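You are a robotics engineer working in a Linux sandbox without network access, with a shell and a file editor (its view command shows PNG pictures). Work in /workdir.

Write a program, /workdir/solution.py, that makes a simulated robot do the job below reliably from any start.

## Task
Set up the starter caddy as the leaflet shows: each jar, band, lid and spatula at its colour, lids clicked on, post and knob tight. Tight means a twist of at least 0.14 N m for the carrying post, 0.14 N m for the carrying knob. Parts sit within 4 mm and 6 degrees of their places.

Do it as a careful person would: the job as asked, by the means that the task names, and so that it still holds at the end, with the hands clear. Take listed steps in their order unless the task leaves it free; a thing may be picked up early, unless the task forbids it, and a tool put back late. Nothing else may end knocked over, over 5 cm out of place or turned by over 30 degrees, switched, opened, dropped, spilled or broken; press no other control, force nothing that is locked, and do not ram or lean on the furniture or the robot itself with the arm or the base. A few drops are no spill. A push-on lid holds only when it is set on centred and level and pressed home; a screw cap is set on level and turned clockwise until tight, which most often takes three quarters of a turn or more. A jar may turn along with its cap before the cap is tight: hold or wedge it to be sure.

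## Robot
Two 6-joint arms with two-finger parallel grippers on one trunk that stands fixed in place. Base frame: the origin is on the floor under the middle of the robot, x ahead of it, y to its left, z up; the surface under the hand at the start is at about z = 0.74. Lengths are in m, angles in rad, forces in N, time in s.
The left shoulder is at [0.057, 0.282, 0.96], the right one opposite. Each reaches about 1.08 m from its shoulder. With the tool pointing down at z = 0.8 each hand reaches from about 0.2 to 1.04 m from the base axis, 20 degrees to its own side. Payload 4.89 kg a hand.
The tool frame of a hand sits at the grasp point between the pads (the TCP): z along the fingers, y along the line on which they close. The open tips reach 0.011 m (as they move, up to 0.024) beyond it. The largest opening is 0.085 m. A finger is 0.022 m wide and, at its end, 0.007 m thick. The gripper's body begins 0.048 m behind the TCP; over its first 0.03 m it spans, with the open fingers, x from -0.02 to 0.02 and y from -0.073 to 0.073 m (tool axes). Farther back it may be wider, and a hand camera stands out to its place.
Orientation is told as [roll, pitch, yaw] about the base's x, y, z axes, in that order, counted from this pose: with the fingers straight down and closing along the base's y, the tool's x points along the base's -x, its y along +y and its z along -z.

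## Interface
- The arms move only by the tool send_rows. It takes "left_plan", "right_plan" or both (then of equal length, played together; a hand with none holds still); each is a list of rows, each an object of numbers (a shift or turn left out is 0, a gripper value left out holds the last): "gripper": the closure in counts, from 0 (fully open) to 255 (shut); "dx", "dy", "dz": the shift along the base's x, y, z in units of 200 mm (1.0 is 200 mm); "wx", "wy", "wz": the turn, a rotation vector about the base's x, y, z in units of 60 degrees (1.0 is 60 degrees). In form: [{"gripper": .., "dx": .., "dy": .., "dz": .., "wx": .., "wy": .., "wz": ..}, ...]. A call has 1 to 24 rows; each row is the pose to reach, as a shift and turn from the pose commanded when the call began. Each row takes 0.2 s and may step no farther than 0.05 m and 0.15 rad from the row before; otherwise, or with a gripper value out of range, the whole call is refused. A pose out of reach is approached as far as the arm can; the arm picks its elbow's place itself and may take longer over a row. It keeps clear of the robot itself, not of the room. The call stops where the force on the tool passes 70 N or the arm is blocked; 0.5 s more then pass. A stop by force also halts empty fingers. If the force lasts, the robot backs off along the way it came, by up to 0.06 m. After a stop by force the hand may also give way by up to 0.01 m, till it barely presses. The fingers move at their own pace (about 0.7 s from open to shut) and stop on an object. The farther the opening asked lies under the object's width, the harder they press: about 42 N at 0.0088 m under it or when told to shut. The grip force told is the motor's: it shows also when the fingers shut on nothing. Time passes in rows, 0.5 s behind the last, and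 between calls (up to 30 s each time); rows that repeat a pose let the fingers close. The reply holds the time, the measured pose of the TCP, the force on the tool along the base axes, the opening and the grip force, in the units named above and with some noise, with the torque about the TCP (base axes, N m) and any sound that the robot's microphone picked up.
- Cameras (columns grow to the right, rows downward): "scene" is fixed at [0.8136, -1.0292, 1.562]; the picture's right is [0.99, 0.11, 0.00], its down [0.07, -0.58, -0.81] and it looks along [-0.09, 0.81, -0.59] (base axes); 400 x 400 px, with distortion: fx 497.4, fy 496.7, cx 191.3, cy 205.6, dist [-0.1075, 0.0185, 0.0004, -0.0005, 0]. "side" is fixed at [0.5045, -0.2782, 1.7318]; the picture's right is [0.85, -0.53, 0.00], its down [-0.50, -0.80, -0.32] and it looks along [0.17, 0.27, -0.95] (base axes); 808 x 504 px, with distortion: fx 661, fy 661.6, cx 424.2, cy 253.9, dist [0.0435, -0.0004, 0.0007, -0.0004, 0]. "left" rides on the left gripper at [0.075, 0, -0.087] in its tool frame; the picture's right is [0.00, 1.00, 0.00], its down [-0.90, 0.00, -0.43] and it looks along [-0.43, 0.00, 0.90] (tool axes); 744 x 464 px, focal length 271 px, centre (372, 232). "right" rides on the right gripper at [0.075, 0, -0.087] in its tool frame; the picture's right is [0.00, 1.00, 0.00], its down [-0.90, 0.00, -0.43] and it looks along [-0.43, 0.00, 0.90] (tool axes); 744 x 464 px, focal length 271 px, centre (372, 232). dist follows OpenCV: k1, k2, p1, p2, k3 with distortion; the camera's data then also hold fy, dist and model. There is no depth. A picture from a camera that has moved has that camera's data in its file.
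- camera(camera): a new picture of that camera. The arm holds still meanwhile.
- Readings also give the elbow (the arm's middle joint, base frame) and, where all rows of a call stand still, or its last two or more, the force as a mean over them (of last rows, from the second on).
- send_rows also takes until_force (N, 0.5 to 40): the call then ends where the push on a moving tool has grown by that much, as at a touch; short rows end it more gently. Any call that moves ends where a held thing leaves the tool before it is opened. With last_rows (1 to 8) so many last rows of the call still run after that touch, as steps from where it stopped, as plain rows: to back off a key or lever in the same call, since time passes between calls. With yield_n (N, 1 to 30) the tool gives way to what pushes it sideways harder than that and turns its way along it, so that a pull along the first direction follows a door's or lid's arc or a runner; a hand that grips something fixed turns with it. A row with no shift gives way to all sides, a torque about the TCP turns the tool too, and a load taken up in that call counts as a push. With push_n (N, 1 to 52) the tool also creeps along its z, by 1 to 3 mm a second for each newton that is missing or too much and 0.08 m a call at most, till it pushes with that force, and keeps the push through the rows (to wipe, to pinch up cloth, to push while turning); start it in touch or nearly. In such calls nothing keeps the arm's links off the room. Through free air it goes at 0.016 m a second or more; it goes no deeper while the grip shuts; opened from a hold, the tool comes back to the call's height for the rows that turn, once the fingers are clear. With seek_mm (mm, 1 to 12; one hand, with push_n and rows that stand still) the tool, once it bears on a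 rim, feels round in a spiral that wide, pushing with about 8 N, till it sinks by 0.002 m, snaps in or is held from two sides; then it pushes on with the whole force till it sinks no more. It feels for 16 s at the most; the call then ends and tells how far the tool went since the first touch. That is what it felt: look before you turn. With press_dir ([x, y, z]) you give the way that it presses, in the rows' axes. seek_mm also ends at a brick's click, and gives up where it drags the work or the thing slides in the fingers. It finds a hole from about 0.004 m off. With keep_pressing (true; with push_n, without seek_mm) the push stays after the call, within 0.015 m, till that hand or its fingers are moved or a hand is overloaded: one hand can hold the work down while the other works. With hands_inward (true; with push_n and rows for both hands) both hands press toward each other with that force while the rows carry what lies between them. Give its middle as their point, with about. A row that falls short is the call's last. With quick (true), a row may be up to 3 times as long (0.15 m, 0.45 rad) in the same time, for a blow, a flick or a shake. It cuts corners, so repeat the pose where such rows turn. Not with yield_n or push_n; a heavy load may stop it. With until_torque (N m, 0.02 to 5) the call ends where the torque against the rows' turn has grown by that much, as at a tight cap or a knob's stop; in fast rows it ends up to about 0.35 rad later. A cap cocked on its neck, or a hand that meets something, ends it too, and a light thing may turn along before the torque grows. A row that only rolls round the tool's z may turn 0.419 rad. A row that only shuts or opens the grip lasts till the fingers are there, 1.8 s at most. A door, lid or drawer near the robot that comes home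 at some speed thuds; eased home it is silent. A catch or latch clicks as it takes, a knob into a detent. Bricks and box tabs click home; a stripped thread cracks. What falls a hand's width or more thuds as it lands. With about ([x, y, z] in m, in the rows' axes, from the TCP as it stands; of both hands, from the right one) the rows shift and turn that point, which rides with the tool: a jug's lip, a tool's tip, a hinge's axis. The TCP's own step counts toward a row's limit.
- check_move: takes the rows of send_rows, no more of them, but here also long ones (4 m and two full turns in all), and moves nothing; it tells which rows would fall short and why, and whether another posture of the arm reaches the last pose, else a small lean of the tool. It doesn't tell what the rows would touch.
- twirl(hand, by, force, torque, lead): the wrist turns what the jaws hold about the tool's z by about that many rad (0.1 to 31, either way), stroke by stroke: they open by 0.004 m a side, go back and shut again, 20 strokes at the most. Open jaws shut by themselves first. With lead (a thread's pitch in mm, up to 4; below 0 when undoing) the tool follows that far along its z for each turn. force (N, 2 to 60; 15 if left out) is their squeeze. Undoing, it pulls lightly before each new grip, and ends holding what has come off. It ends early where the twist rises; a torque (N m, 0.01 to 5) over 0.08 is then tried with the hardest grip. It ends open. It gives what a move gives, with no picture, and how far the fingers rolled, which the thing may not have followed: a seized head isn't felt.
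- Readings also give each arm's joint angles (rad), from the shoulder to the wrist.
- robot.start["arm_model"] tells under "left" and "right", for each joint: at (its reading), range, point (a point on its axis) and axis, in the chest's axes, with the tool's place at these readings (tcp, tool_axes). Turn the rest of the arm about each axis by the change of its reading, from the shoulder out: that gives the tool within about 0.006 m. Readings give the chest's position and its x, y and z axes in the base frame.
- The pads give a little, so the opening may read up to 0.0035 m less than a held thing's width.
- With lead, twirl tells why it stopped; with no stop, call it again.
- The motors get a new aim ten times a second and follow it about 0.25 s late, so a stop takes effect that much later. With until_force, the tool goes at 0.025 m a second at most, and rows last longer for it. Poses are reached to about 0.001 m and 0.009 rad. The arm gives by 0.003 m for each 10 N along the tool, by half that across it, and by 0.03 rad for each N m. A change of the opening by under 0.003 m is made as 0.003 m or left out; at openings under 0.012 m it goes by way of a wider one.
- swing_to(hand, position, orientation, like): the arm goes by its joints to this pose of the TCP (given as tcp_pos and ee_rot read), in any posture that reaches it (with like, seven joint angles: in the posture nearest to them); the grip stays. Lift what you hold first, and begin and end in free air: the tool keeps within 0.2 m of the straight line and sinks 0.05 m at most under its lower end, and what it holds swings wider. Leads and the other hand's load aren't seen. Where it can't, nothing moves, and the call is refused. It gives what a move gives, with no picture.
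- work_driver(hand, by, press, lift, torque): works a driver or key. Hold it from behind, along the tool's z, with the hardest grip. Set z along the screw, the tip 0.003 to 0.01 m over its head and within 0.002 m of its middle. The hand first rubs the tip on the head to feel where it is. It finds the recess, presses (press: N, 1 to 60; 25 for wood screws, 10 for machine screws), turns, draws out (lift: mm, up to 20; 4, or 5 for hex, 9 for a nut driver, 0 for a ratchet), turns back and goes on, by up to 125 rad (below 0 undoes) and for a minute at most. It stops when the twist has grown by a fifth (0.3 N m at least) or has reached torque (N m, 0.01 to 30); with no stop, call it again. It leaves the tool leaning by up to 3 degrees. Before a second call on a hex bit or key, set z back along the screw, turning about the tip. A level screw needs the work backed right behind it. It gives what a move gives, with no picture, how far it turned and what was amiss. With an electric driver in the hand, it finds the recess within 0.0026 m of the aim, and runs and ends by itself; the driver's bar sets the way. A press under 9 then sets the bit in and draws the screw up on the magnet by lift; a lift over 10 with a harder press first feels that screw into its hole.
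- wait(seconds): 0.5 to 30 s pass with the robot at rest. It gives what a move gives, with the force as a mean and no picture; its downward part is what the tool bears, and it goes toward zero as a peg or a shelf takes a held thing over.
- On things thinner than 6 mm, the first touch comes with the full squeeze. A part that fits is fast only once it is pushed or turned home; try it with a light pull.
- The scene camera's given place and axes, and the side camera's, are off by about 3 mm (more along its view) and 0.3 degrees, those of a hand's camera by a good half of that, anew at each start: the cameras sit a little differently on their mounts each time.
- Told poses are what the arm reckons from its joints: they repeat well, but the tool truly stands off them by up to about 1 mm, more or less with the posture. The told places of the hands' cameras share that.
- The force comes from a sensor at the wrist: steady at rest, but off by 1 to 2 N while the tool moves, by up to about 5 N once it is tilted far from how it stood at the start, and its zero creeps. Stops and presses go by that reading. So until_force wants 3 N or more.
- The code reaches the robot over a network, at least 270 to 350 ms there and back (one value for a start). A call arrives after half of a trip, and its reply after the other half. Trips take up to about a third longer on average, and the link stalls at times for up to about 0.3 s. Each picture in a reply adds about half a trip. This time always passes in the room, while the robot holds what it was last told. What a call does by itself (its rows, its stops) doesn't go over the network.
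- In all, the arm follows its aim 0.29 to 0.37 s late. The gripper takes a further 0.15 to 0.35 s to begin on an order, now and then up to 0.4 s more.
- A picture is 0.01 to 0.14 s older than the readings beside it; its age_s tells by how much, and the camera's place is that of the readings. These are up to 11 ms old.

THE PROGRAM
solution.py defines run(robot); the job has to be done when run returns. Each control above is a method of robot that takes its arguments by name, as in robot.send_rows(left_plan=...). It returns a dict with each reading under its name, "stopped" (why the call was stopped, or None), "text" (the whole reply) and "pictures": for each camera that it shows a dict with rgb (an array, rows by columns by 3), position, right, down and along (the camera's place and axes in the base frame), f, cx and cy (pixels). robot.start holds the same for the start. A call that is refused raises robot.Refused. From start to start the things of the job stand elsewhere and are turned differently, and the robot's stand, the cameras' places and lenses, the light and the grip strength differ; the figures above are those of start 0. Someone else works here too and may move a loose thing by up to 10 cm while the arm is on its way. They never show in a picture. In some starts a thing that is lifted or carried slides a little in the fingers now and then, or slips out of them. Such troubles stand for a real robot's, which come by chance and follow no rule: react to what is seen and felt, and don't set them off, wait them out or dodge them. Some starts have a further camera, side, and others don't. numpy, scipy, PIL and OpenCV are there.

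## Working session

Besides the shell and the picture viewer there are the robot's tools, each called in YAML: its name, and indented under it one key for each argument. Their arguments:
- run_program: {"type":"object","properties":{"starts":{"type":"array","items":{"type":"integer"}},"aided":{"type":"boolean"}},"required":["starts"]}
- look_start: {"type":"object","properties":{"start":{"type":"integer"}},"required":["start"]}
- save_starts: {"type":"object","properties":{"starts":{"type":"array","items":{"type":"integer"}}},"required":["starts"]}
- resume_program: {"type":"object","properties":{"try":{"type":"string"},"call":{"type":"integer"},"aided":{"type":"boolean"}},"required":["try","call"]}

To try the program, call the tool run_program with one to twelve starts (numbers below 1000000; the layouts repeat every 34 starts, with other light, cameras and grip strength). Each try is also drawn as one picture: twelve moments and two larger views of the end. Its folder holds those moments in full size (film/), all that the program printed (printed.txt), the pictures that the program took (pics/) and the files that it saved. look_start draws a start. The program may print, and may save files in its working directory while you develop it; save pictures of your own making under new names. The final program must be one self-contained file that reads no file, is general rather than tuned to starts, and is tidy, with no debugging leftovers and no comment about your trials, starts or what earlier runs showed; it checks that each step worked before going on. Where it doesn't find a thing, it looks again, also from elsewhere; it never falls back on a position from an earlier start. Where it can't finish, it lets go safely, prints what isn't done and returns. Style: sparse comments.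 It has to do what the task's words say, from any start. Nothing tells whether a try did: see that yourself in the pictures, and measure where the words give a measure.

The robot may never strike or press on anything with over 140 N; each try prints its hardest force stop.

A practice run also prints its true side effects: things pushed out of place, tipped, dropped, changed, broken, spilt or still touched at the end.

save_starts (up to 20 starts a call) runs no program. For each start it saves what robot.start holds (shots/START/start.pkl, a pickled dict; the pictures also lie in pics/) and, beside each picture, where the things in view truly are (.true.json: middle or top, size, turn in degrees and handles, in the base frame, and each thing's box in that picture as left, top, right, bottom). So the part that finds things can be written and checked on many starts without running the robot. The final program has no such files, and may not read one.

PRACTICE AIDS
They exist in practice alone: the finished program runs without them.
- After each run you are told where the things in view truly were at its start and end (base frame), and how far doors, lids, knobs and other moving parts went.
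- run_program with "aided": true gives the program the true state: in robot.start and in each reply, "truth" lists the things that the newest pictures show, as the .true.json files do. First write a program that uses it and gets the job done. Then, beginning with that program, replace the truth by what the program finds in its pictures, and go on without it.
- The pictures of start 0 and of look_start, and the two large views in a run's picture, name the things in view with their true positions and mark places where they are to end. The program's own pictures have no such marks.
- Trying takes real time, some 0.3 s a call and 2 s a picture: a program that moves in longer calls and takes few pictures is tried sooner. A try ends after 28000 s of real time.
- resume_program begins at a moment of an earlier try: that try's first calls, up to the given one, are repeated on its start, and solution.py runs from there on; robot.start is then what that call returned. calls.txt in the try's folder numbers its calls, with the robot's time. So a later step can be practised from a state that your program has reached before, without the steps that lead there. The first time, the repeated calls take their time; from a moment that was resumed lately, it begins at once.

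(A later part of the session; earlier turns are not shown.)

run_program:
  starts: [2,6,12]
  aided: true

```text
start 2: the program ran to its end; ended at 1281 s after 537 calls; force stops 0; side effects: none; picture: runs/012_start2/film.png
truly, at the start (base frame, m): caddy base middle [0.677, 0.013, 0.76], turned -41.0 degrees; rye starter jar middle [0.417, 0.033, 0.779], turned -97.0 degrees; level band middle [0.6, -0.14, 0.746], turned -64.0 degrees; jar spatula middle [0.819, -0.252, 0.812], turned -41.0 degrees; wheat starter jar middle [0.658, 0.24, 0.779], turned 117.0 degrees; level band middle [0.662, -0.223, 0.746], turned 104.0 degrees; jar spatula middle [0.902, -0.158, 0.812], turned -41.0 degrees; spelt starter jar middle [0.45, 0.129, 0.779], turned -137.0 degrees; level band middle [0.897, 0.003, 0.746], turned -153.0 degrees; jar spatula middle [0.763, -0.315, 0.812], turned -41.0 degrees; barley starter jar middle [0.558, 0.185, 0.779], turned -7.0 degrees; level band middle [0.767, -0.165, 0.746], turned 160.0 degrees; jar spatula middle [0.847, -0.221, 0.812], turned -41.0 degrees; long thermometer middle [0.872, -0.189, 0.801], turned -41.0 degrees; marker pen middle [0.791, -0.284, 0.81], turned -41.0 degrees; jar lid middle [0.6, 0.347, 0.748], turned -65.0 degrees
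truly, at the end (base frame, m): caddy base middle [0.677, 0.012, 0.76], turned -43.0 degrees; rye starter jar middle [0.669, 0.077, 0.789], turned -77.0 degrees; level band middle [0.67, 0.077, 0.796], turned -44.0 degrees; jar spatula middle [0.624, 0.207, 0.749], turned -144.0 degrees; wheat starter jar middle [0.742, 0.009, 0.789], turned 87.0 degrees; level band middle [0.743, 0.009, 0.796], turned 134.0 degrees; jar spatula middle [0.832, 0.002, 0.77], turned 77.0 degrees; spelt starter jar middle [0.613, 0.015, 0.789], turned -137.0 degrees; level band middle [0.613, 0.016, 0.796], turned -142.0 degrees; jar spatula middle [0.568, 0.051, 0.812], turned -77.0 degrees; barley starter jar middle [0.685, -0.053, 0.789], turned -18.0 degrees; level band middle [0.686, -0.054, 0.796], turned -179.0 degrees; jar spatula middle [0.783, -0.13, 0.759], turned -120.0 degrees; long thermometer middle [0.872, -0.189, 0.801], turned -42.0 degrees; marker pen middle [0.72, 0.058, 0.81], turned -8.0 degrees; jar lid middle [0.669, 0.077, 0.823], turned -85.0 degrees

start 6: the program ran to its end; ended at 1263 s after 548 calls; force stops 0; side effects: none; picture: runs/012_start6/film.png
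truly, at the start (base frame, m): caddy base middle [0.76, 0.037, 0.76], turned -88.0 degrees; rye starter jar middle [0.591, 0.183, 0.779], turned 62.0 degrees; level band middle [0.644, -0.169, 0.746], turned -106.0 degrees; jar spatula middle [0.742, -0.249, 0.812], turned -90.0 degrees; wheat starter jar middle [0.926, 0.136, 0.779], turned 74.0 degrees; level band middle [0.613, -0.027, 0.746], turned -23.0 degrees; jar spatula middle [0.868, -0.25, 0.812], turned -90.0 degrees; spelt starter jar middle [0.675, 0.237, 0.779], turned -87.0 degrees; level band middle [0.933, -0.097, 0.746], turned -110.0 degrees; jar spatula middle [0.658, -0.248, 0.812], turned -90.0 degrees; barley starter jar middle [0.841, 0.215, 0.779], turned -71.0 degrees; level band middle [0.791, -0.17, 0.746], turned -9.0 degrees; jar spatula middle [0.784, -0.249, 0.812], turned -90.0 degrees; long thermometer middle [0.825, -0.247, 0.801], turned -90.0 degrees; marker pen middle [0.7, -0.249, 0.81], turned -90.0 degrees; jar lid middle [0.929, 0.228, 0.748], turned 50.0 degrees
truly, at the end (base frame, m): caddy base middle [0.76, 0.037, 0.76], turned -88.0 degrees; rye starter jar middle [0.8, 0.088, 0.789], turned 65.0 degrees; level band middle [0.8, 0.089, 0.796], turned -66.0 degrees; jar spatula middle [0.851, 0.22, 0.746], turned 92.0 degrees; wheat starter jar middle [0.804, -0.012, 0.789], turned 153.0 degrees; level band middle [0.804, -0.012, 0.796], turned -33.0 degrees; jar spatula middle [0.802, -0.063, 0.812], turned -111.0 degrees; spelt starter jar middle [0.716, 0.085, 0.789], turned -102.0 degrees; level band middle [0.716, 0.084, 0.796], turned -101.0 degrees; jar spatula middle [0.703, 0.2, 0.764], turned 51.0 degrees; barley starter jar middle [0.72, -0.015,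 0.789], turned -83.0 degrees; level band middle [0.72, -0.016, 0.796], turned 41.0 degrees; jar spatula middle [0.721, -0.068, 0.812], turned -96.0 degrees; long thermometer middle [0.824, -0.249, 0.801], turned -90.0 degrees; marker pen middle [0.821, 0.039, 0.81], turned -64.0 degrees; jar lid middle [0.8, 0.088, 0.824], turned 28.0 degrees

start 12: the program ran to its end; ended at 1210 s after 513 calls; force stops 0; side effects: caddy spatula wheat on the floor; caddy spatula barley on the floor; caddy spatula rye is still touched; picture: runs/012_start12/film.png
truly, at the start (base frame, m): caddy base middle [0.708, 0.031, 0.76], turned -160.0 degrees; rye starter jar middle [0.6, 0.228, 0.779], turned -136.0 degrees; level band middle [0.711, -0.148, 0.746], turned -95.0 degrees; jar spatula middle [0.73, -0.264, 0.812], turned -91.0 degrees; wheat starter jar middle [0.9, 0.221, 0.779], turned 7.0 degrees; level band middle [0.608, -0.154, 0.746], turned -97.0 degrees; jar spatula middle [0.856, -0.267, 0.812], turned -91.0 degrees; spelt starter jar middle [0.707, 0.225, 0.779], turned -79.0 degrees; level band middle [0.92, -0.142, 0.746], turned -121.0 degrees; jar spatula middle [0.646, -0.263, 0.812], turned -91.0 degrees; barley starter jar middle [0.815, 0.218, 0.779], turned -84.0 degrees; level band middle [0.805, -0.16, 0.746], turned -74.0 degrees; jar spatula middle [0.772, -0.265, 0.812], turned -91.0 degrees; long thermometer middle [0.814, -0.264, 0.801], turned -91.0 degrees; marker pen middle [0.688, -0.263, 0.81], turned -91.0 degrees; jar lid middle [0.943, 0.306, 0.748], turned 172.0 degrees
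truly, at the end (base frame, m): caddy base middle [0.708, 0.03, 0.76], turned -160.0 degrees; rye starter jar middle [0.77, 0.008, 0.789], turned -148.0 degrees; level band middle [0.77, 0.008, 0.796], turned -83.0 degrees; jar spatula middle [0.82, 0.025, 0.925], turned 20.0 degrees; wheat starter jar middle [0.677, -0.027, 0.789], turned -14.0 degrees; level band middle [0.676, -0.027, 0.796], turned -86.0 degrees; jar spatula middle [0.393, 0.02, 0.006], turned -85.0 degrees; spelt starter jar middle [0.742, 0.087, 0.789], turned -88.0 degrees; level band middle [0.742, 0.087, 0.796], turned -81.0 degrees; jar spatula middle [0.782, 0.085, 0.824], turned -152.0 degrees; barley starter jar middle [0.648, 0.053, 0.789], turned -104.0 degrees; level band middle [0.648, 0.054, 0.796], turned -14.0 degrees; jar spatula middle [0.604, -0.154, 0.006], turned -180.0 degrees; long thermometer middle [0.813, -0.264, 0.801], turned -91.0 degrees; marker pen middle [0.688, -0.264, 0.81], turned -91.0 degrees; jar lid middle [0.771, 0.009, 0.828], turned 150.0 degrees
shift
    self.move(self.aim.shifted(by), pause=pause)
    ~~~~~~~~~^^^^^^^^^^^^^^^^^^^^^^^^^^^^^^^^^^^
  File "solution.py", line 1008, in move
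    raise Trouble(f"the {self.name} arm fell short: {self.reply['stopped'] or 'out of reach'}")
<run_path>.Trouble: the right arm fell short: out of reach
```

```bash
cd /workdir && ls && ls runs | tail -20 && wc -l src/*.py
```

```text
build.py
dev
pics
runs
shots
solution.py
src
start0
007_start0
008_start11
008_start15
008_start17
008_start28
008_start29
008_start3
008_start32
008_start4
008_start42
008_start7
009_start29
010_start1
010_start2
010_start29
010_start5
011_start2
012_start12
012_start2
012_start6
  183 src/10_base.py
  113 src/20_view.py
  197 src/25_outline.py
  137 src/30_parts.py
  154 src/35_find.py
  118 src/40_world.py
  202 src/50_arm.py
   94 src/60_grasp.py
  292 src/70_job.py
   40 src/90_debug.py
   27 src/91_exp.py
 1557 total
```

```bash
cd /workdir && cat src/70_job.py
```

```text
# ---------------------------------------------------------------- the job

SURVEY = {"left": ((0.48, 0.25, 0, 0), (0.70, 0.28, 0, 0), (0.76, 0.08, -15, 15)),
          "right": ((0.48, -0.12, 0, 0), (0.70, -0.25, 0, 0), (0.80, -0.12, 15, 15))}
STICKS = ("post", "spatula", "pen", "thermometer")
THREAD_TURNS = {"post": 3, "knob": 6}
ON_BASE = vec(0.004, 0.004, 0, 0, 0, 0.02)
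PROBES = [np.zeros((1, 3))] + [ring_number * 0.9 * MM * radial(math.pi * spaced(count)) for ring_number, count in
                               ((0, 1), (1, 6), (2, 10), (3, 14))]


class Job:
    def __init__(self, robot):
        self.world = World()
        self.arms = [Arm(robot, name, self.world) for name in SURVEY]

    def use(self, arm):
        for other in self.arms:
            if other is not arm and not other.resting:
                other.travel(other.rest)
        return arm

    def survey(self):
        world, views = self.world, []
        self.arms[1].move(self.arms[1].rest)
        for arm in self.arms:
            for x, y, yaw, lean in SURVEY[arm.name]:
                arm.move(Pose((x, y, 1.1), pointing(yaw * DEG, lean * DEG)))
                views.append(arm.picture())
                note('survey', views[-1])  #DBG
            arm.move(arm.rest)
        world.base.pose, score = find_base(world.base, views)
        world.scenery = find_leaflets(views)
        dbg('base', round(score, 2), 'leaflets', len(world.scenery))  #DBG
        for arm in self.arms:
            self.use(arm)
            outward, around_base = heading(world.base.pose.p - arm.links.shoulder), []
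            for yaw, height in ((-120, 0.24), (-40, 0.18), (40, 0.24), (120, 0.18)):
                arm.travel(Pose(world.base.pose.p + height * Z, pointing(outward + yaw * DEG)))
                around_base.append(arm.picture())
                note('calib', around_base[-1])  #DBG
            world.base.pose = calibrate(arm, world.base.outlines, world.base.pose, around_base)
            dbg('calib', arm.name, mm(arm.mount), mm(world.base.pose.p))  #DBG
            views += around_base
        world.find_all(views)
        thermometer = world.thermometer
        pose, score = world.in_rack(thermometer, views)
        dbg('thermometer in rack', round(score, 2))  #DBG
        if score > 0.45:
            thermometer.pose = pose
        dump(world)  #DBG

    def sight(self, arm, part):
        """Measures a part from above it. False if it was not where it had been."""
        world, views = self.world, [arm.picture()]
        note('sight', views[-1], part)  #DBG
        if part.kind in STICKS:
            aside = Pose.stack([arm.aim @ Pose(k * Y) for k in (0.04, -0.04)])
            arm.move(aside[arm.clearance(aside, arm.opening).argmax()])
            views.append(arm.picture())
            note('sight2', views[-1], part)  #DBG
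            pose, score = best_of(part, around(part.pose, 4 * MM, MM), views, 1.5 * MM)
            loose = 0.05 if part is world.thermometer else 0.005
            pose, quality = world.refine(part, pose, views, vec(0.002, 0.002, 0, loose, loose, 0.03 * (part.kind == "spatula")))
        else:
            pose, score = best_of(part, around(part.pose, 6 * MM, 1.5 * MM), views)
            if score < 0.35:
                near = part.pose.p[:2] - 0.13, part.pose.p[:2] + 0.13
                pose, score = find_standing(part, views, near, world.vacant(part, 0.6 * part.radius))
            if score < 0.35:
                raise Lost(part, "is not where it was")
            pose, quality = world.refine(part, pose, views)
        moved = length(pose.p - part.pose.p)
        dbg('  sight', views[0].index, round(score, 2), round(quality, 2), mm(pose.p - part.pose.p), 'tilt', mm(pose.R[:2, 2]))  #DBG
        part.pose = pose
        return moved < 0.006

    def close_in(self, plan):
        arm, target = plan.arm, plan.target
        arm.move(plan.grasp.backed(target), pause=0)
        if arm.feel(target.p - arm.aim.p, 6, 0.005):
            raise Lost(plan.grasp.part, "was not reached")
        arm.settle(np.zeros(3), target.p, (1, 1, 1))

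    def take(self, plan):
        arm, grasp, part = plan.arm, plan.grasp, plan.grasp.part
        lift = self.world.sunk(part) + HOVER
        self.close_in(plan)
        arm.grip(max(0, grasp.width - 0.01))
        dbg('  gripped', mm(arm.opening), arm.reply[arm.name + '_gripper_force'], mm(arm.tool.p - plan.target.p))  #DBG
        if not grasp.width - 0.004 < arm.opening < grasp.width + 0.002:
            raise Lost(part, "was not between the fingers")
        local = arm.tool.inverse() @ part.pose @ Pose(np.zeros(3), spin(plan.taking))
        axes = align(local.R[:, 1], Y) @ local.R @ spin(-plan.taking)
        arm.in_hand = Pose(local.apply(grasp.hold) * (1, 0, 1) - axes @ grasp.hold, axes)
        arm.held, arm.held_width, arm.grasp = part, arm.opening, grasp
        arm.shift(lift * Z)
        view = arm.picture()  #DBG
        note('lifted', view, part)  #DBG
        self.measure_hold(arm, view)  #DBG

    def measure_hold(self, arm, view):
        """Finds how the held part lies in the fingers, in which it may have slid."""
        part = arm.held
        slides = np.array(list(itertools.product(np.arange(-6, 7, 1.5) * MM, np.arange(-9, 10, 1.5) * MM, np.arange(-18, 19, 1.5) * DEG)))
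        held, quality = fit(part.outlines, part.pose, [view], vec(0.002, 0.0005, 0.0003, 0.002, 0.004, 0), pivot=view.tool)
        slid, score = best_of(part, view.tool @ Pose(slides[:, :2] @ (X, Z), turn(slides[:, 2:] * Y)) @ arm.in_hand, [view], 1.5 * MM)
        slid, better = fit(part.outlines, slid, [view], vec(0.003, 0.0005, 0.003, 0.002, 0.05, 0), pivot=view.tool)
        dbg('  hold', view.index, round(quality, 2), mm((held.p - part.pose.p) @ view.tool.R), '| slid', round(score, 2), round(better, 2), mm((slid.p - part.pose.p) @ view.tool.R), round(turn_between(part.pose.R, slid.R) @ view.tool.R[:, 1] / DEG, 1), 'SLID' * bool(better > quality + 0.2))  #DBG
        part.pose = slid if better > quality + 0.2 else held
        arm.in_hand = view.tool.inverse() @ part.pose

    def measure_base(self, view):
        world, base = self.world, self.world.base
        hidden = world.hiding(base)
        pose, quality = fit(base.outlines, base.pose, [view], ON_BASE, hidden)
        if quality < 0.7:
            pose, _ = best_of(base, around(base.pose, 9 * MM, 3 * MM, np.arange(-30, 31, 1.5) * DEG), [view])
            pose, quality = fit(base.outlines, pose, [view], ON_BASE, hidden)
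        dbg('  base', round(quality, 2), mm(pose.p - base.pose.p)[:2], round(turn_between(base.pose.R, pose.R)[2] / DEG, 1))  #DBG
        if quality < 0.55:
            raise Lost(base, "is not where it was")
        world.set_base(pose)

    def leaving(self, arm, goal, depth):
        """The tool pose that best sets the held part at a goal."""
        grasp = copy.copy(arm.grasp)
        grasp.tool = arm.in_hand.inverse()
        spins = vec(0, math.pi) if grasp.part.kind == "spatula" else ALL_ROUND
        if len(spins) > 2:
            spins = spins + heading(goal.R.T @ grasp.part.pose.R[:, 0])
        cost, roll = grasp.rate(arm, goal, spins, grasp.width + 0.01, depth + HOVER)
        cost += 0.3 * np.abs(roll - arm.links.solve(arm.aim)[1])
        if not np.isfinite(cost.min()):
            raise Trouble(f"the {grasp.part.name} cannot be set down as it is held")
        return grasp.at(goal, spins[cost.argmin()])

    def bring_over_seat(self, arm):
        part, world = arm.held, self.world
        depth = world.seats[part].depth
        for looked in range(4):
            over = self.leaving(arm, world.goal(part), depth).shifted((depth + HOVER) * Z)
            if looked and length(over.p - arm.aim.p) < 0.006 and length(turn_between(arm.aim.R, over.R)) < 2 * DEG:
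                return arm.move(over, pause=0) if length(turn_between(arm.tool.R, over.R)) > 0.012 else None
            arm.travel(over)
            view = arm.picture()
            note('over', view, part)  #DBG
            self.measure_hold(arm, view)
            self.measure_base(view)
        raise Trouble(f"the {part.name} does not stay still in the fingers")

    def probe(self, arm, place, depth):
        """Lowers the held part toward a place at the bottom of its seat. True if it went in."""
        part = arm.held
        arm.settle(arm.in_hand.p, place + (depth + 0.003) * Z, (1, 1, 1))
        miss = part.pose.p - place  #DBG
        for force in (4, 7, 10):
            touched = arm.feel((place[2] - 0.008 - part.pose.p[2]) * Z, force, MM)
            height = part.pose.p[2] - place[2]
            dbg('  probe', mm(miss)[:2], force, touched, 'height', mm(height), 'of', mm(depth), mm(part.pose.p - place)[:2], arm.reply[arm.name + '_wrist_force'])  #DBG
            if not touched or not 1.5 * MM < height < depth - 1.5 * MM:
                break
        if height < max(2 * MM, depth - 8 * MM):
            return True
        arm.shift((0.003 + max(0, depth - height)) * Z, 0)
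        return False

    def insert(self, arm):
        part, world = arm.held, self.world
        for offsets in PROBES:
            self.bring_over_seat(arm)
            if any(self.probe(arm, world.goal(part).p + offset, world.seats[part].depth) for offset in offsets):
                return
        raise Trouble(f"the {part.name} did not go in")

    def release(self, arm):
        arm.held = None
        arm.grip(min(FULL_OPENING, arm.grasp.width + 0.01))

    def stand_over(self, part, grasps, opening=None):
        plan = best_plan(self.arms, grasps, 0.0)
        if not plan:
            raise Trouble(f"no hand can get over the {part.name}")
        self.use(plan.arm).travel(plan.grasp.backed(plan.target), opening or plan.opening)
        view = plan.arm.picture()
        note('stand', view, part)  #DBG
        self.measure_base(view)
        return plan

    def tighten(self, arm, part):
        grasp = Grasp(part, 0.0)
        width = grasp.width
        if arm.aim.R[2, 2] > -math.cos(3 * DEG):
            arm.move(arm.grasp.backed(arm.aim), pause=0)
            plan = self.stand_over(part, [grasp])
            self.close_in(plan)
            arm = plan.arm
        else:
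            arm.move(Pose(part.pose.apply(grasp.tool.p), align(arm.aim.R[:, 2], -Z) @ arm.aim.R))
            arm.settle(np.zeros(3), part.pose.apply(grasp.tool.p))
        angle = THREAD_TURNS[part.kind] * 2 * math.pi - 1.6
        if not any(arm.twirl(share) for share in np.full(math.ceil(angle / 25), angle / math.ceil(angle / 25))):
            for _ in range(3):
                back = arm.links.solve(arm.aim)[1] + 0.7
                arm.move(Pose(arm.aim.p, spin(back) @ arm.aim.R), back)
                arm.grip(width - 0.01)
                done = not arm.send([Pose(arm.aim.p, spin(-0.05 * k) @ arm.aim.R) for k in range(1, 25)], until_torque=TIGHT)
                dbg('  slow', round(arm.links.solve(arm.aim)[1], 2), said(arm.reply))  #DBG
                arm.grip(width + 0.01)
                if done:
                    break
            if not arm.twirl(0.2) and not arm.twirl(12):
                raise Trouble(f"the {part.name} did not come tight")
        part.pose = part.pose.shifted(-THREAD_TURNS[part.kind] * PITCH * Z)
        self.world.seat(part)
        return arm

    def press(self, arm, lid):
        arm.shift(0.022 * Z, 0)
        pads = [Grasp(lid, lean * DEG, (0.02, 0.02 + 0.011 * abs(math.sin(lean * DEG)), 0), cost=cost_of_lean(lean * DEG)) for lean in (0, 8, 15, 22)]
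        for pad in pads:
            pad.back = 0.008
        plan = best_plan([arm], pads, 0.01)
        if not plan:
            raise Trouble(f"no hand can get over the {lid.name}")
        arm.travel(plan.target.shifted(0.004 * Z), 0.02)
        for force in (20, 40):
            if "snap" not in arm.heard:
                arm.feel(-0.024 * Z, force, MM)
                dbg('  press', force, mm(arm.tool.p - plan.target.p), arm.heard)  #DBG
        if "snap" not in arm.heard:
            arm.send([arm.aim] * 10, push_n=52, press_dir=[0, 0, -1])
            dbg('  press', 52, mm(arm.tool.p - plan.target.p), arm.heard)  #DBG
        arm.aim = arm.tool
        arm.shift(0.02 * Z, 0)
        if "snap" not in arm.heard:
            raise Trouble(f"the {lid.name} did not click")

    def install(self, part):
        world = self.world
        for _ in range(3):
            plan = best_plan(self.arms, grasps_of(part), world.sunk(part) + HOVER, world.goal(part), world.seats[part].depth)
            if not plan:
                raise Trouble(f"no way to take the {part.name}")
            arm, grasp = self.use(plan.arm), plan.grasp
            dbg(part.name, 't', round(max(a.reply['time'] for a in self.arms)), arm.name, 'lean', round(grasp.lean / DEG), 'w', mm(grasp.width), mm(plan.opening), 'cost', round(plan.cost, 1))  #DBG
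            arm.travel(grasp.backed(plan.target), plan.opening)
            if self.sight(arm, part):
                break
        self.take(plan)
        arm.heard = ""
        self.insert(arm)
        self.release(arm)
        part.pose = Pose(world.goal(part).p, align(part.pose.R[:, 2], Z) @ part.pose.R)
        world.seat(part)
        if part.kind in THREAD_TURNS:
            arm = self.tighten(arm, part)
        if part.kind == "lid":
            self.press(arm, part)
        arm.move(grasp.backed(arm.aim))
        view = arm.picture()
        note('done', view, part)  #DBG
        self.measure_base(view)
        pose, quality = world.refine(part, part.pose, [view], vec(0.002, 0.002, 0.002, 0.02, 0.02, 0))
        dbg('  done', view.index, round(quality, 2), mm(pose.p - part.pose.p), mm(pose.R[:2, 2]))  #DBG

    def work(self):
        self.survey()
        skipped = set()
        for part in self.world.parts:
            if part.pose and not (part.colour in skipped and part.kind != "spatula"):
                try:
                    self.install(part)
                except Lost as trouble:
                    dbg('TROUBLE', trouble, mm(part.pose.p))  #DBG
                    skipped.add(part.colour)
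                    for arm in self.arms:
                        if not arm.resting:
                            arm.held = None
                            arm.shift(0.1 * Z)
                            for k in range(3):
                                arm.move(Pose(arm.aim.p, spin(0.8 * (arm.links.solve(arm.aim)[1] > 0) - 0.4) @ arm.aim.R), opening=0.085)
                                note('after', arm.picture(), part)  #DBG
                    part.pose = None
        for arm in self.arms:
            arm.travel(arm.rest)


def run(robot):
    Job(robot).work()
```

```bash
cd /workdir && cat src/60_grasp.py src/50_arm.py
```

```text
# ---------------------------------------------------------------- choosing a grasp

# Width, height of the middle of the hold, and how far the finger tips reach past that.
HOLDS = {"post": (0.022, 0.106, 0.016), "knob": (0.034, 0.012, 0.008), "jar": (0.048, 0.064, 0.011),
         "band": (0.058, 0.007, 0.0045), "lid": (0.055, 0.008, 0.005), "spatula": (0.006, 0.117, 0.012),
         "pen": (0.014, 0.11, 0.014), "thermometer": (0.036, 0.105, 0.007)}
BLADE_EDGES = (0.021, 0.117, 0.012)
ALL_ROUND = np.arange(0, 360, 10) * DEG
HOVER = 0.012


def upright(pose):
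    return pose.R[2, 2] > 0.9


class Grasp:
    """A way to hold a part: the tool's pose in the part's frame, to be spun about the part's axis."""

    def __init__(self, part, lean, hold=None, spins=ALL_ROUND, cost=0.0):
        self.width, height, past = hold or HOLDS[part.kind]
        self.part, self.lean, self.spins, self.cost = part, lean, spins, cost
        if height < 0.02 and upright(part.pose):
            height += 0.011 * abs(math.sin(lean))
        axes = pointing(0, lean)
        self.hold = height * Z
        self.tool = Pose(self.hold - (tip_reach(self.width) - past) * axes[:, 2], axes)
        above = max((part.height - height) * math.cos(lean), -height * math.cos(lean)) + part.radius * abs(math.sin(lean))
        self.back = max(0.04, above + 0.03) + max(0, past)

    def at(self, pose, spins):
        return pose @ Pose(np.zeros(3), spin(spins)) @ self.tool

    def backed(self, tools, share=1.0):
        return tools @ Pose(-self.back * share * Z)

    def rate(self, arm, pose, spins, opening, lift):
        """The cost of taking or leaving the part at a pose, for each spin: coming, going and `lift` upward."""
        tools = self.at(pose, spins)
        gap = arm.clearance(tools, self.width, (self.part,))
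        for checked, wide in ((tools, opening), (self.backed(tools), opening), (self.backed(tools, 0.5), opening),
                              (tools.shifted(lift * Z), self.width), (tools.shifted(lift / 2 * Z), self.width)):
            live = gap > 0.001
            if live.any():
                gap[live] = np.minimum(gap[live], arm.clearance(checked[live], wide, (self.part,)))
        spare, roll, bend, _ = arm.links.solve(tools.shifted(lift * Z))
        cost = (2.5 * ramp(gap, 0.011, 0.001) ** 2 + 0.6 * ramp(spare, 0.05, 0.008) + 0.05 * roll ** 2
                + 0.5 * ramp(bend, 35 * DEG, 62 * DEG) + 6 * tools.R[:, 2, 1] ** 2)
        return np.where(gap > 0.001, cost, np.inf), roll


def cost_of_lean(lean):
    return 0.5 * (lean / (20 * DEG)) ** 2 + 0.3 * (lean != 0) + 0.4 * (lean < 0)


def grasps_of(part):
    if not upright(part.pose):
        return [Grasp(part, sign * lean * DEG) for lean in (32, 39, 46, 53) for sign in (1, -1)]
    leans = [sign * lean * DEG for lean in (8, 15, 22, 29, 36, 43) for sign in (1, -1)] + [0.0]
    if part.kind == "spatula":
        return ([Grasp(part, lean, spins=vec(0, math.pi), cost=cost_of_lean(lean)) for lean in leans]
                + [Grasp(part, lean, BLADE_EDGES, vec(-0.5, 0.5) * math.pi, cost_of_lean(lean) + 0.5) for lean in leans])
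    return [Grasp(part, lean, cost=cost_of_lean(lean)) for lean in leans]


class Plan:
    """The arm, grasp, opening and spin with which to take a part."""

    def __init__(self, cost, arm, grasp, opening, taking):
        self.cost, self.arm, self.grasp, self.opening, self.taking = cost, arm, grasp, opening, taking

    @property
    def target(self):
        return self.grasp.at(self.grasp.part.pose, self.taking)


def best_plan(arms, grasps, lift, goal=None, depth=0.0):
    """The cheapest way to take a part that also allows leaving it at a goal, if there is one."""
    best = None
    for grasp, arm in itertools.product(sorted(grasps, key=lambda g: g.cost), arms):
        rolls = arm.links.solve(arm.aim)[1]
        for gap, extra in ((0.009, 0.0), (0.005, 0.5)):
            least = grasp.cost + extra + 0.15 * arm.resting
            if best and least >= best.cost:
                break
            opening = min(FULL_OPENING, grasp.width + 2 * gap)
            taking, first = grasp.rate(arm, grasp.part.pose, grasp.spins, opening, lift)
            if np.isfinite(taking.min()):
                leaving, last = grasp.rate(arm, goal, grasp.spins, grasp.width + 0.01, depth + HOVER) if goal else (0, rolls)
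                cost = (least + taking[:, None] + leaving + 0.08 * np.abs(first[:, None] - last)).min(1)
                if cost.min() < (best.cost if best else np.inf):
                    best = Plan(cost.min(), arm, grasp, opening, grasp.spins[cost.argmin()])
    return best


# ---------------------------------------------------------------- moving an arm

FULL_OPENING = 0.0852
TIGHT, PITCH = 0.25, 1.25 * MM
VIA_HEIGHTS = (0, 0.012, 0.035, 0.06, 0.09, 0.12, 0.16, 0.2, 0.26)


class Lost(Trouble):
    """A part is not where it was thought to be."""

    def __init__(self, part, how):
        super().__init__(f"the {part.name} {how}")
        self.part = part


def between(start, goal, yaw, shares):
    """Poses from start to goal that turn by `yaw` about the vertical and swing no more than they must."""
    swing = turn_between(np.eye(3), align(goal.R[2], start.R[2]))
    return Pose(start.p + np.outer(shares, goal.p - start.p), spin(yaw * shares) @ start.R @ turn(np.outer(shares, swing)))


def least_yaw(start, goal):
    return turn_between(start.R @ align(goal.R[2], start.R[2]), goal.R)[2]


def steps(start, goal, yaw, shift, angle):
    turning = abs(yaw) + math.acos(min(1, start.R[2] @ goal.R[2]))
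    return max(1, math.ceil(length(goal.p - start.p) / shift), math.ceil(turning / angle))


class Arm:
    def __init__(self, robot, name, world):
        self.robot, self.name, self.world = robot, name, world
        self.links = Links(robot.start, name)
        self.rest = Pose((0.42, 0.44 * self.links.side, 1.1), DOWN)
        self.other_arm = np.vstack([self.rest.p + 0.05 * Z, self.links.solve(self.rest)[3][::2]]) * (1, -1, 1)
        self.mount, self.whites = np.zeros(6), []
        self.held = self.grasp = self.in_hand = self.held_width = None
        self.heard = ""
        self.read(robot.start)
        self.aim, self.from_camera = self.tool, camera_pose(robot.start["pictures"][name]).inverse() @ self.tool

    @property
    def resting(self):
        return length(self.aim.p - self.rest.p) < 0.01

    def read(self, reply):
        self.reply = reply
        self.tool = Pose(reply[f"{self.name}_tcp_pos"],
                         Rotation.from_euler("xyz", reply[f"{self.name}_ee_rot"]).as_matrix() @ DOWN)
        self.opening = float(np.clip(reply[f"{self.name}_gripper_width"], 0, FULL_OPENING))
        self.heard += "".join(line for line in reply["text"].splitlines() if line.startswith("heard"))
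        if self.held:
            self.held.pose = self.tool @ self.in_hand
            if "left the tool" in (reply["stopped"] or "") or self.opening < self.held_width - min(0.005, self.held_width / 2):
                part, self.held, self.aim = self.held, None, self.tool
                raise Lost(part, "slipped out of the fingers")

    def picture(self):
        picture = self.robot.camera(camera=self.name)["pictures"][self.name]
        self.tool = camera_pose(picture) @ self.from_camera
        if self.held:
            self.held.pose = self.tool @ self.in_hand
        return View(picture, self)

    def twirl(self, angle):
        """Screws on what is between the fingers. True if it has come tight."""
        self.read(self.robot.twirl(hand=self.name, by=angle, force=20, torque=TIGHT, lead=PITCH / MM))
        self.aim = self.tool
        dbg('  twirl', round(self.reply['time']), mm(self.tool.p), said(self.reply))  #DBG
        return "rose to the torque" in (self.reply["stopped"] or "")

    def send(self, poses, opening=None, **options):
        """Plays rows through these poses. True if it ran to their end."""
        rows = []
        for pose in poses:
            values = [*(pose.p - self.aim.p) / 0.2, *turn_between(self.aim.R, pose.R) / (60 * DEG)]
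            rows.append(dict(zip(("dx", "dy", "dz", "wx", "wy", "wz"), map(float, values))))
            if opening is not None:
                rows[-1]["gripper"] = int(np.clip(round(255 * (1 - opening / FULL_OPENING)), 0, 255))
        try:
            self.read(self.robot.send_rows(**{f"{self.name}_plan": rows}, **options))
        except self.robot.Refused as refusal:
            raise Trouble(f"a move was refused: {refusal}")
        miss, twist = self.tool.p - poses[-1].p, turn_between(poses[-1].R, self.tool.R)
        arrived = not self.reply["stopped"] and length(miss) < 0.004 and length(twist) < 0.04
        self.aim = Pose(poses[-1].p + 0.2 * miss, turn(0.2 * twist) @ poses[-1].R) if arrived else self.tool
        return arrived

    def grip(self, opening):
        self.send([self.aim], opening)

    def move(self, goal, yaw=None, opening=None, pause=2):
        """Goes straight to a pose through free air and stays for `pause` rows."""
        yaw = least_yaw(self.aim, goal) if yaw is None else yaw
        count = steps(self.aim, goal, yaw, *((0.025, 0.11) if self.held else (0.04, 0.14)))
        shares = np.arange(1, count + 1) / count
        if count > 1:
            shares = np.concatenate([[0.4], np.arange(1, count), [count - 0.35, count]]) / count
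        shares = np.concatenate([shares, np.ones(pause)])
        poses = between(self.aim, goal, yaw, shares)
        for rows in np.array_split(np.arange(len(shares)), math.ceil(len(shares) / 24)):
            if not self.send([poses[k] for k in rows], opening):
                raise Trouble(f"the {self.name} arm fell short: {self.reply['stopped'] or 'out of reach'}")

    def shift(self, by, pause=1):
        self.move(self.aim.shifted(by), pause=pause)

    def feel(self, by, force=4, step=0.002):
        """Moves by a shift till something is touched. True if it was."""
        count = math.ceil(length(by) / step)
        for rows in np.array_split(np.arange(1, count + 1), math.ceil(count / 24)):
            if not self.send([self.aim.shifted(by * (k - rows[0] + 1) / count) for k in rows], until_force=force):
                return True
        return False

    def settle(self, point, goal, axes=(1, 1, 0)):
        """Brings a point that rides with the tool onto the goal, as nearly as the joints' steps allow."""
        for enough in (0.3, 0.35, 0.4, 0.5, 0.6, 0.7):
            miss = (goal - self.tool.apply(point)) * axes
            if length(miss) < enough * MM:
                break
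            self.shift(miss * (1 if length(miss) > 1.5 * MM else 0.75))

    def clearance(self, tools, opening, skip=(), load=None):
        """The least gap to the room at each tool pose; -1 where the arm cannot stand so."""
        spare, roll, bend, links = self.links.solve(tools)
        gap = np.full(len(spare), -1.0)
        able = (spare > 0.008) & (spare < 0.55) & (np.abs(roll) < 2.85) & (bend < 62 * DEG) & (tools.p[:, 0] > 0.25)
        if able.any():
            hand = hand_spheres(opening)
            hand[PADS:, 3] += 0.003
            hand = np.vstack([hand, np.zeros((0, 4)) if load is None else load])
            points = np.concatenate([tools[able].apply(hand[:, :3]), links[able]], 1)
            radii = np.concatenate([hand[:, 3], Links.RADII + 0.01])
            room = self.world.distance(points, skip, radii + 0.03)
            room = np.minimum(room, 4 * (points[..., 2] - TABLE - radii) + radii)
            room = np.minimum(room, length(points[..., None, :] - self.other_arm).min(-1) - 0.09)
            gap[able] = (room - radii).min(1)
        return gap

    def load(self):
        if self.held:
            spheres = self.held.spheres()
            return np.column_stack([self.in_hand.apply(spheres[:, :3]), spheres[:, 3]])

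    def route(self, start, goal, opening, margin=0.018):
        """The shortest clear way, as legs of (pose, yaw), by way of a point near each end."""
        skip, load = (self.held,), self.load()
        _, rolls, _, _ = self.links.solve(Pose.stack([start, goal]))
        yaw = least_yaw(start, goal)
        wanted = wrap(heading(goal.p - self.links.shoulder) - heading(start.p - self.links.shoulder)) - (rolls[1] - rolls[0])
        yaw += 2 * math.pi * round((wanted - yaw) / (2 * math.pi))
        ends = np.minimum(self.clearance(Pose.stack([start, goal]), opening, skip, load) - 0.003, 0.006)

        def blocked(first, last, turning):
            count = steps(first, last, turning, 0.012, 0.1)
            poses = between(first, last, turning, np.arange(1, count + 1) / count)
            needed = np.minimum(*(gap + 0.25 * length((poses.p - end.p)[:, :2]) for gap, end in zip(ends, (start, goal))))
            lack = np.clip(needed, -0.02, margin) - self.clearance(poses, opening, skip, load)
            return poses.p[lack.argmax()] if lack.max() > 0 else None

        aside = np.vstack([np.zeros(3), 0.045 * radial(math.pi * spaced(8)), 0.12 * radial(math.pi * spaced(12)),
                           0.22 * radial(math.pi * spaced(8))])
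        offsets = np.array([side + up * Z for side in aside for up in VIA_HEIGHTS])
        vias = [end.shifted(offsets) for end in (start, goal)]
        vias = [via[(self.clearance(via, opening, skip, load) >= margin) | (length(offsets) == 0)] for via in vias]
        first, last = vias[0].p, vias[1].p
        cost = (length(first - start.p)[:, None] + length(first[:, None] - last) + length(last - goal.p)
                + 0.4 * length((first - start.p)[:, None, :2]) + 0.4 * length((last - goal.p)[:, :2])
                + (2.0 if self.held else 0.3) * np.maximum(first[:, None, 2], last[:, 2]))
        leaves = functools.cache(lambda k: blocked(start, vias[0][k], 0) is None)
        arrives = functools.cache(lambda k: blocked(vias[1][k], goal, 0) is None)
        for _ in range(500):
            a, b = np.unravel_index(cost.argmin(), cost.shape)
            if not np.isfinite(cost[a, b]):
                break
            if not leaves(a):
                cost[a] = np.inf
            elif not arrives(b):
                cost[:, b] = np.inf
            elif (spot := blocked(vias[0][a], vias[1][b], yaw)) is None:
                return [(vias[0][a], 0), (vias[1][b], yaw), (goal, 0)]
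            else:
                line, offset = last - first[:, None], spot - first[:, None]
                nearest = line * np.clip(dot(offset, line) / (dot(line, line) + 1e-9), 0, 1)[..., None]
                cost += 0.3 * ramp(length(nearest - offset), 0.02, 0)
                cost[a, b] = np.inf
        return None

    def travel(self, goal, opening=None):
        widest = max(self.opening, opening or 0)
        legs = self.route(self.aim, goal, widest) or self.route(self.aim, goal, widest, 0.008)
        if not legs:
            raise Trouble(f"no clear way for the {self.name} arm")
        for pose, yaw in legs:
            if length(pose.p - self.aim.p) > 0.002 or abs(yaw) > 0.005 or length(turn_between(self.aim.R, pose.R)) > 0.012:
                self.move(pose, yaw + wrap(least_yaw(self.aim, pose) - yaw), opening, 2 * (length(pose.p - goal.p) < 0.002))
        if opening is not None and abs(self.opening - opening) > 0.002:
            self.grip(opening)
```

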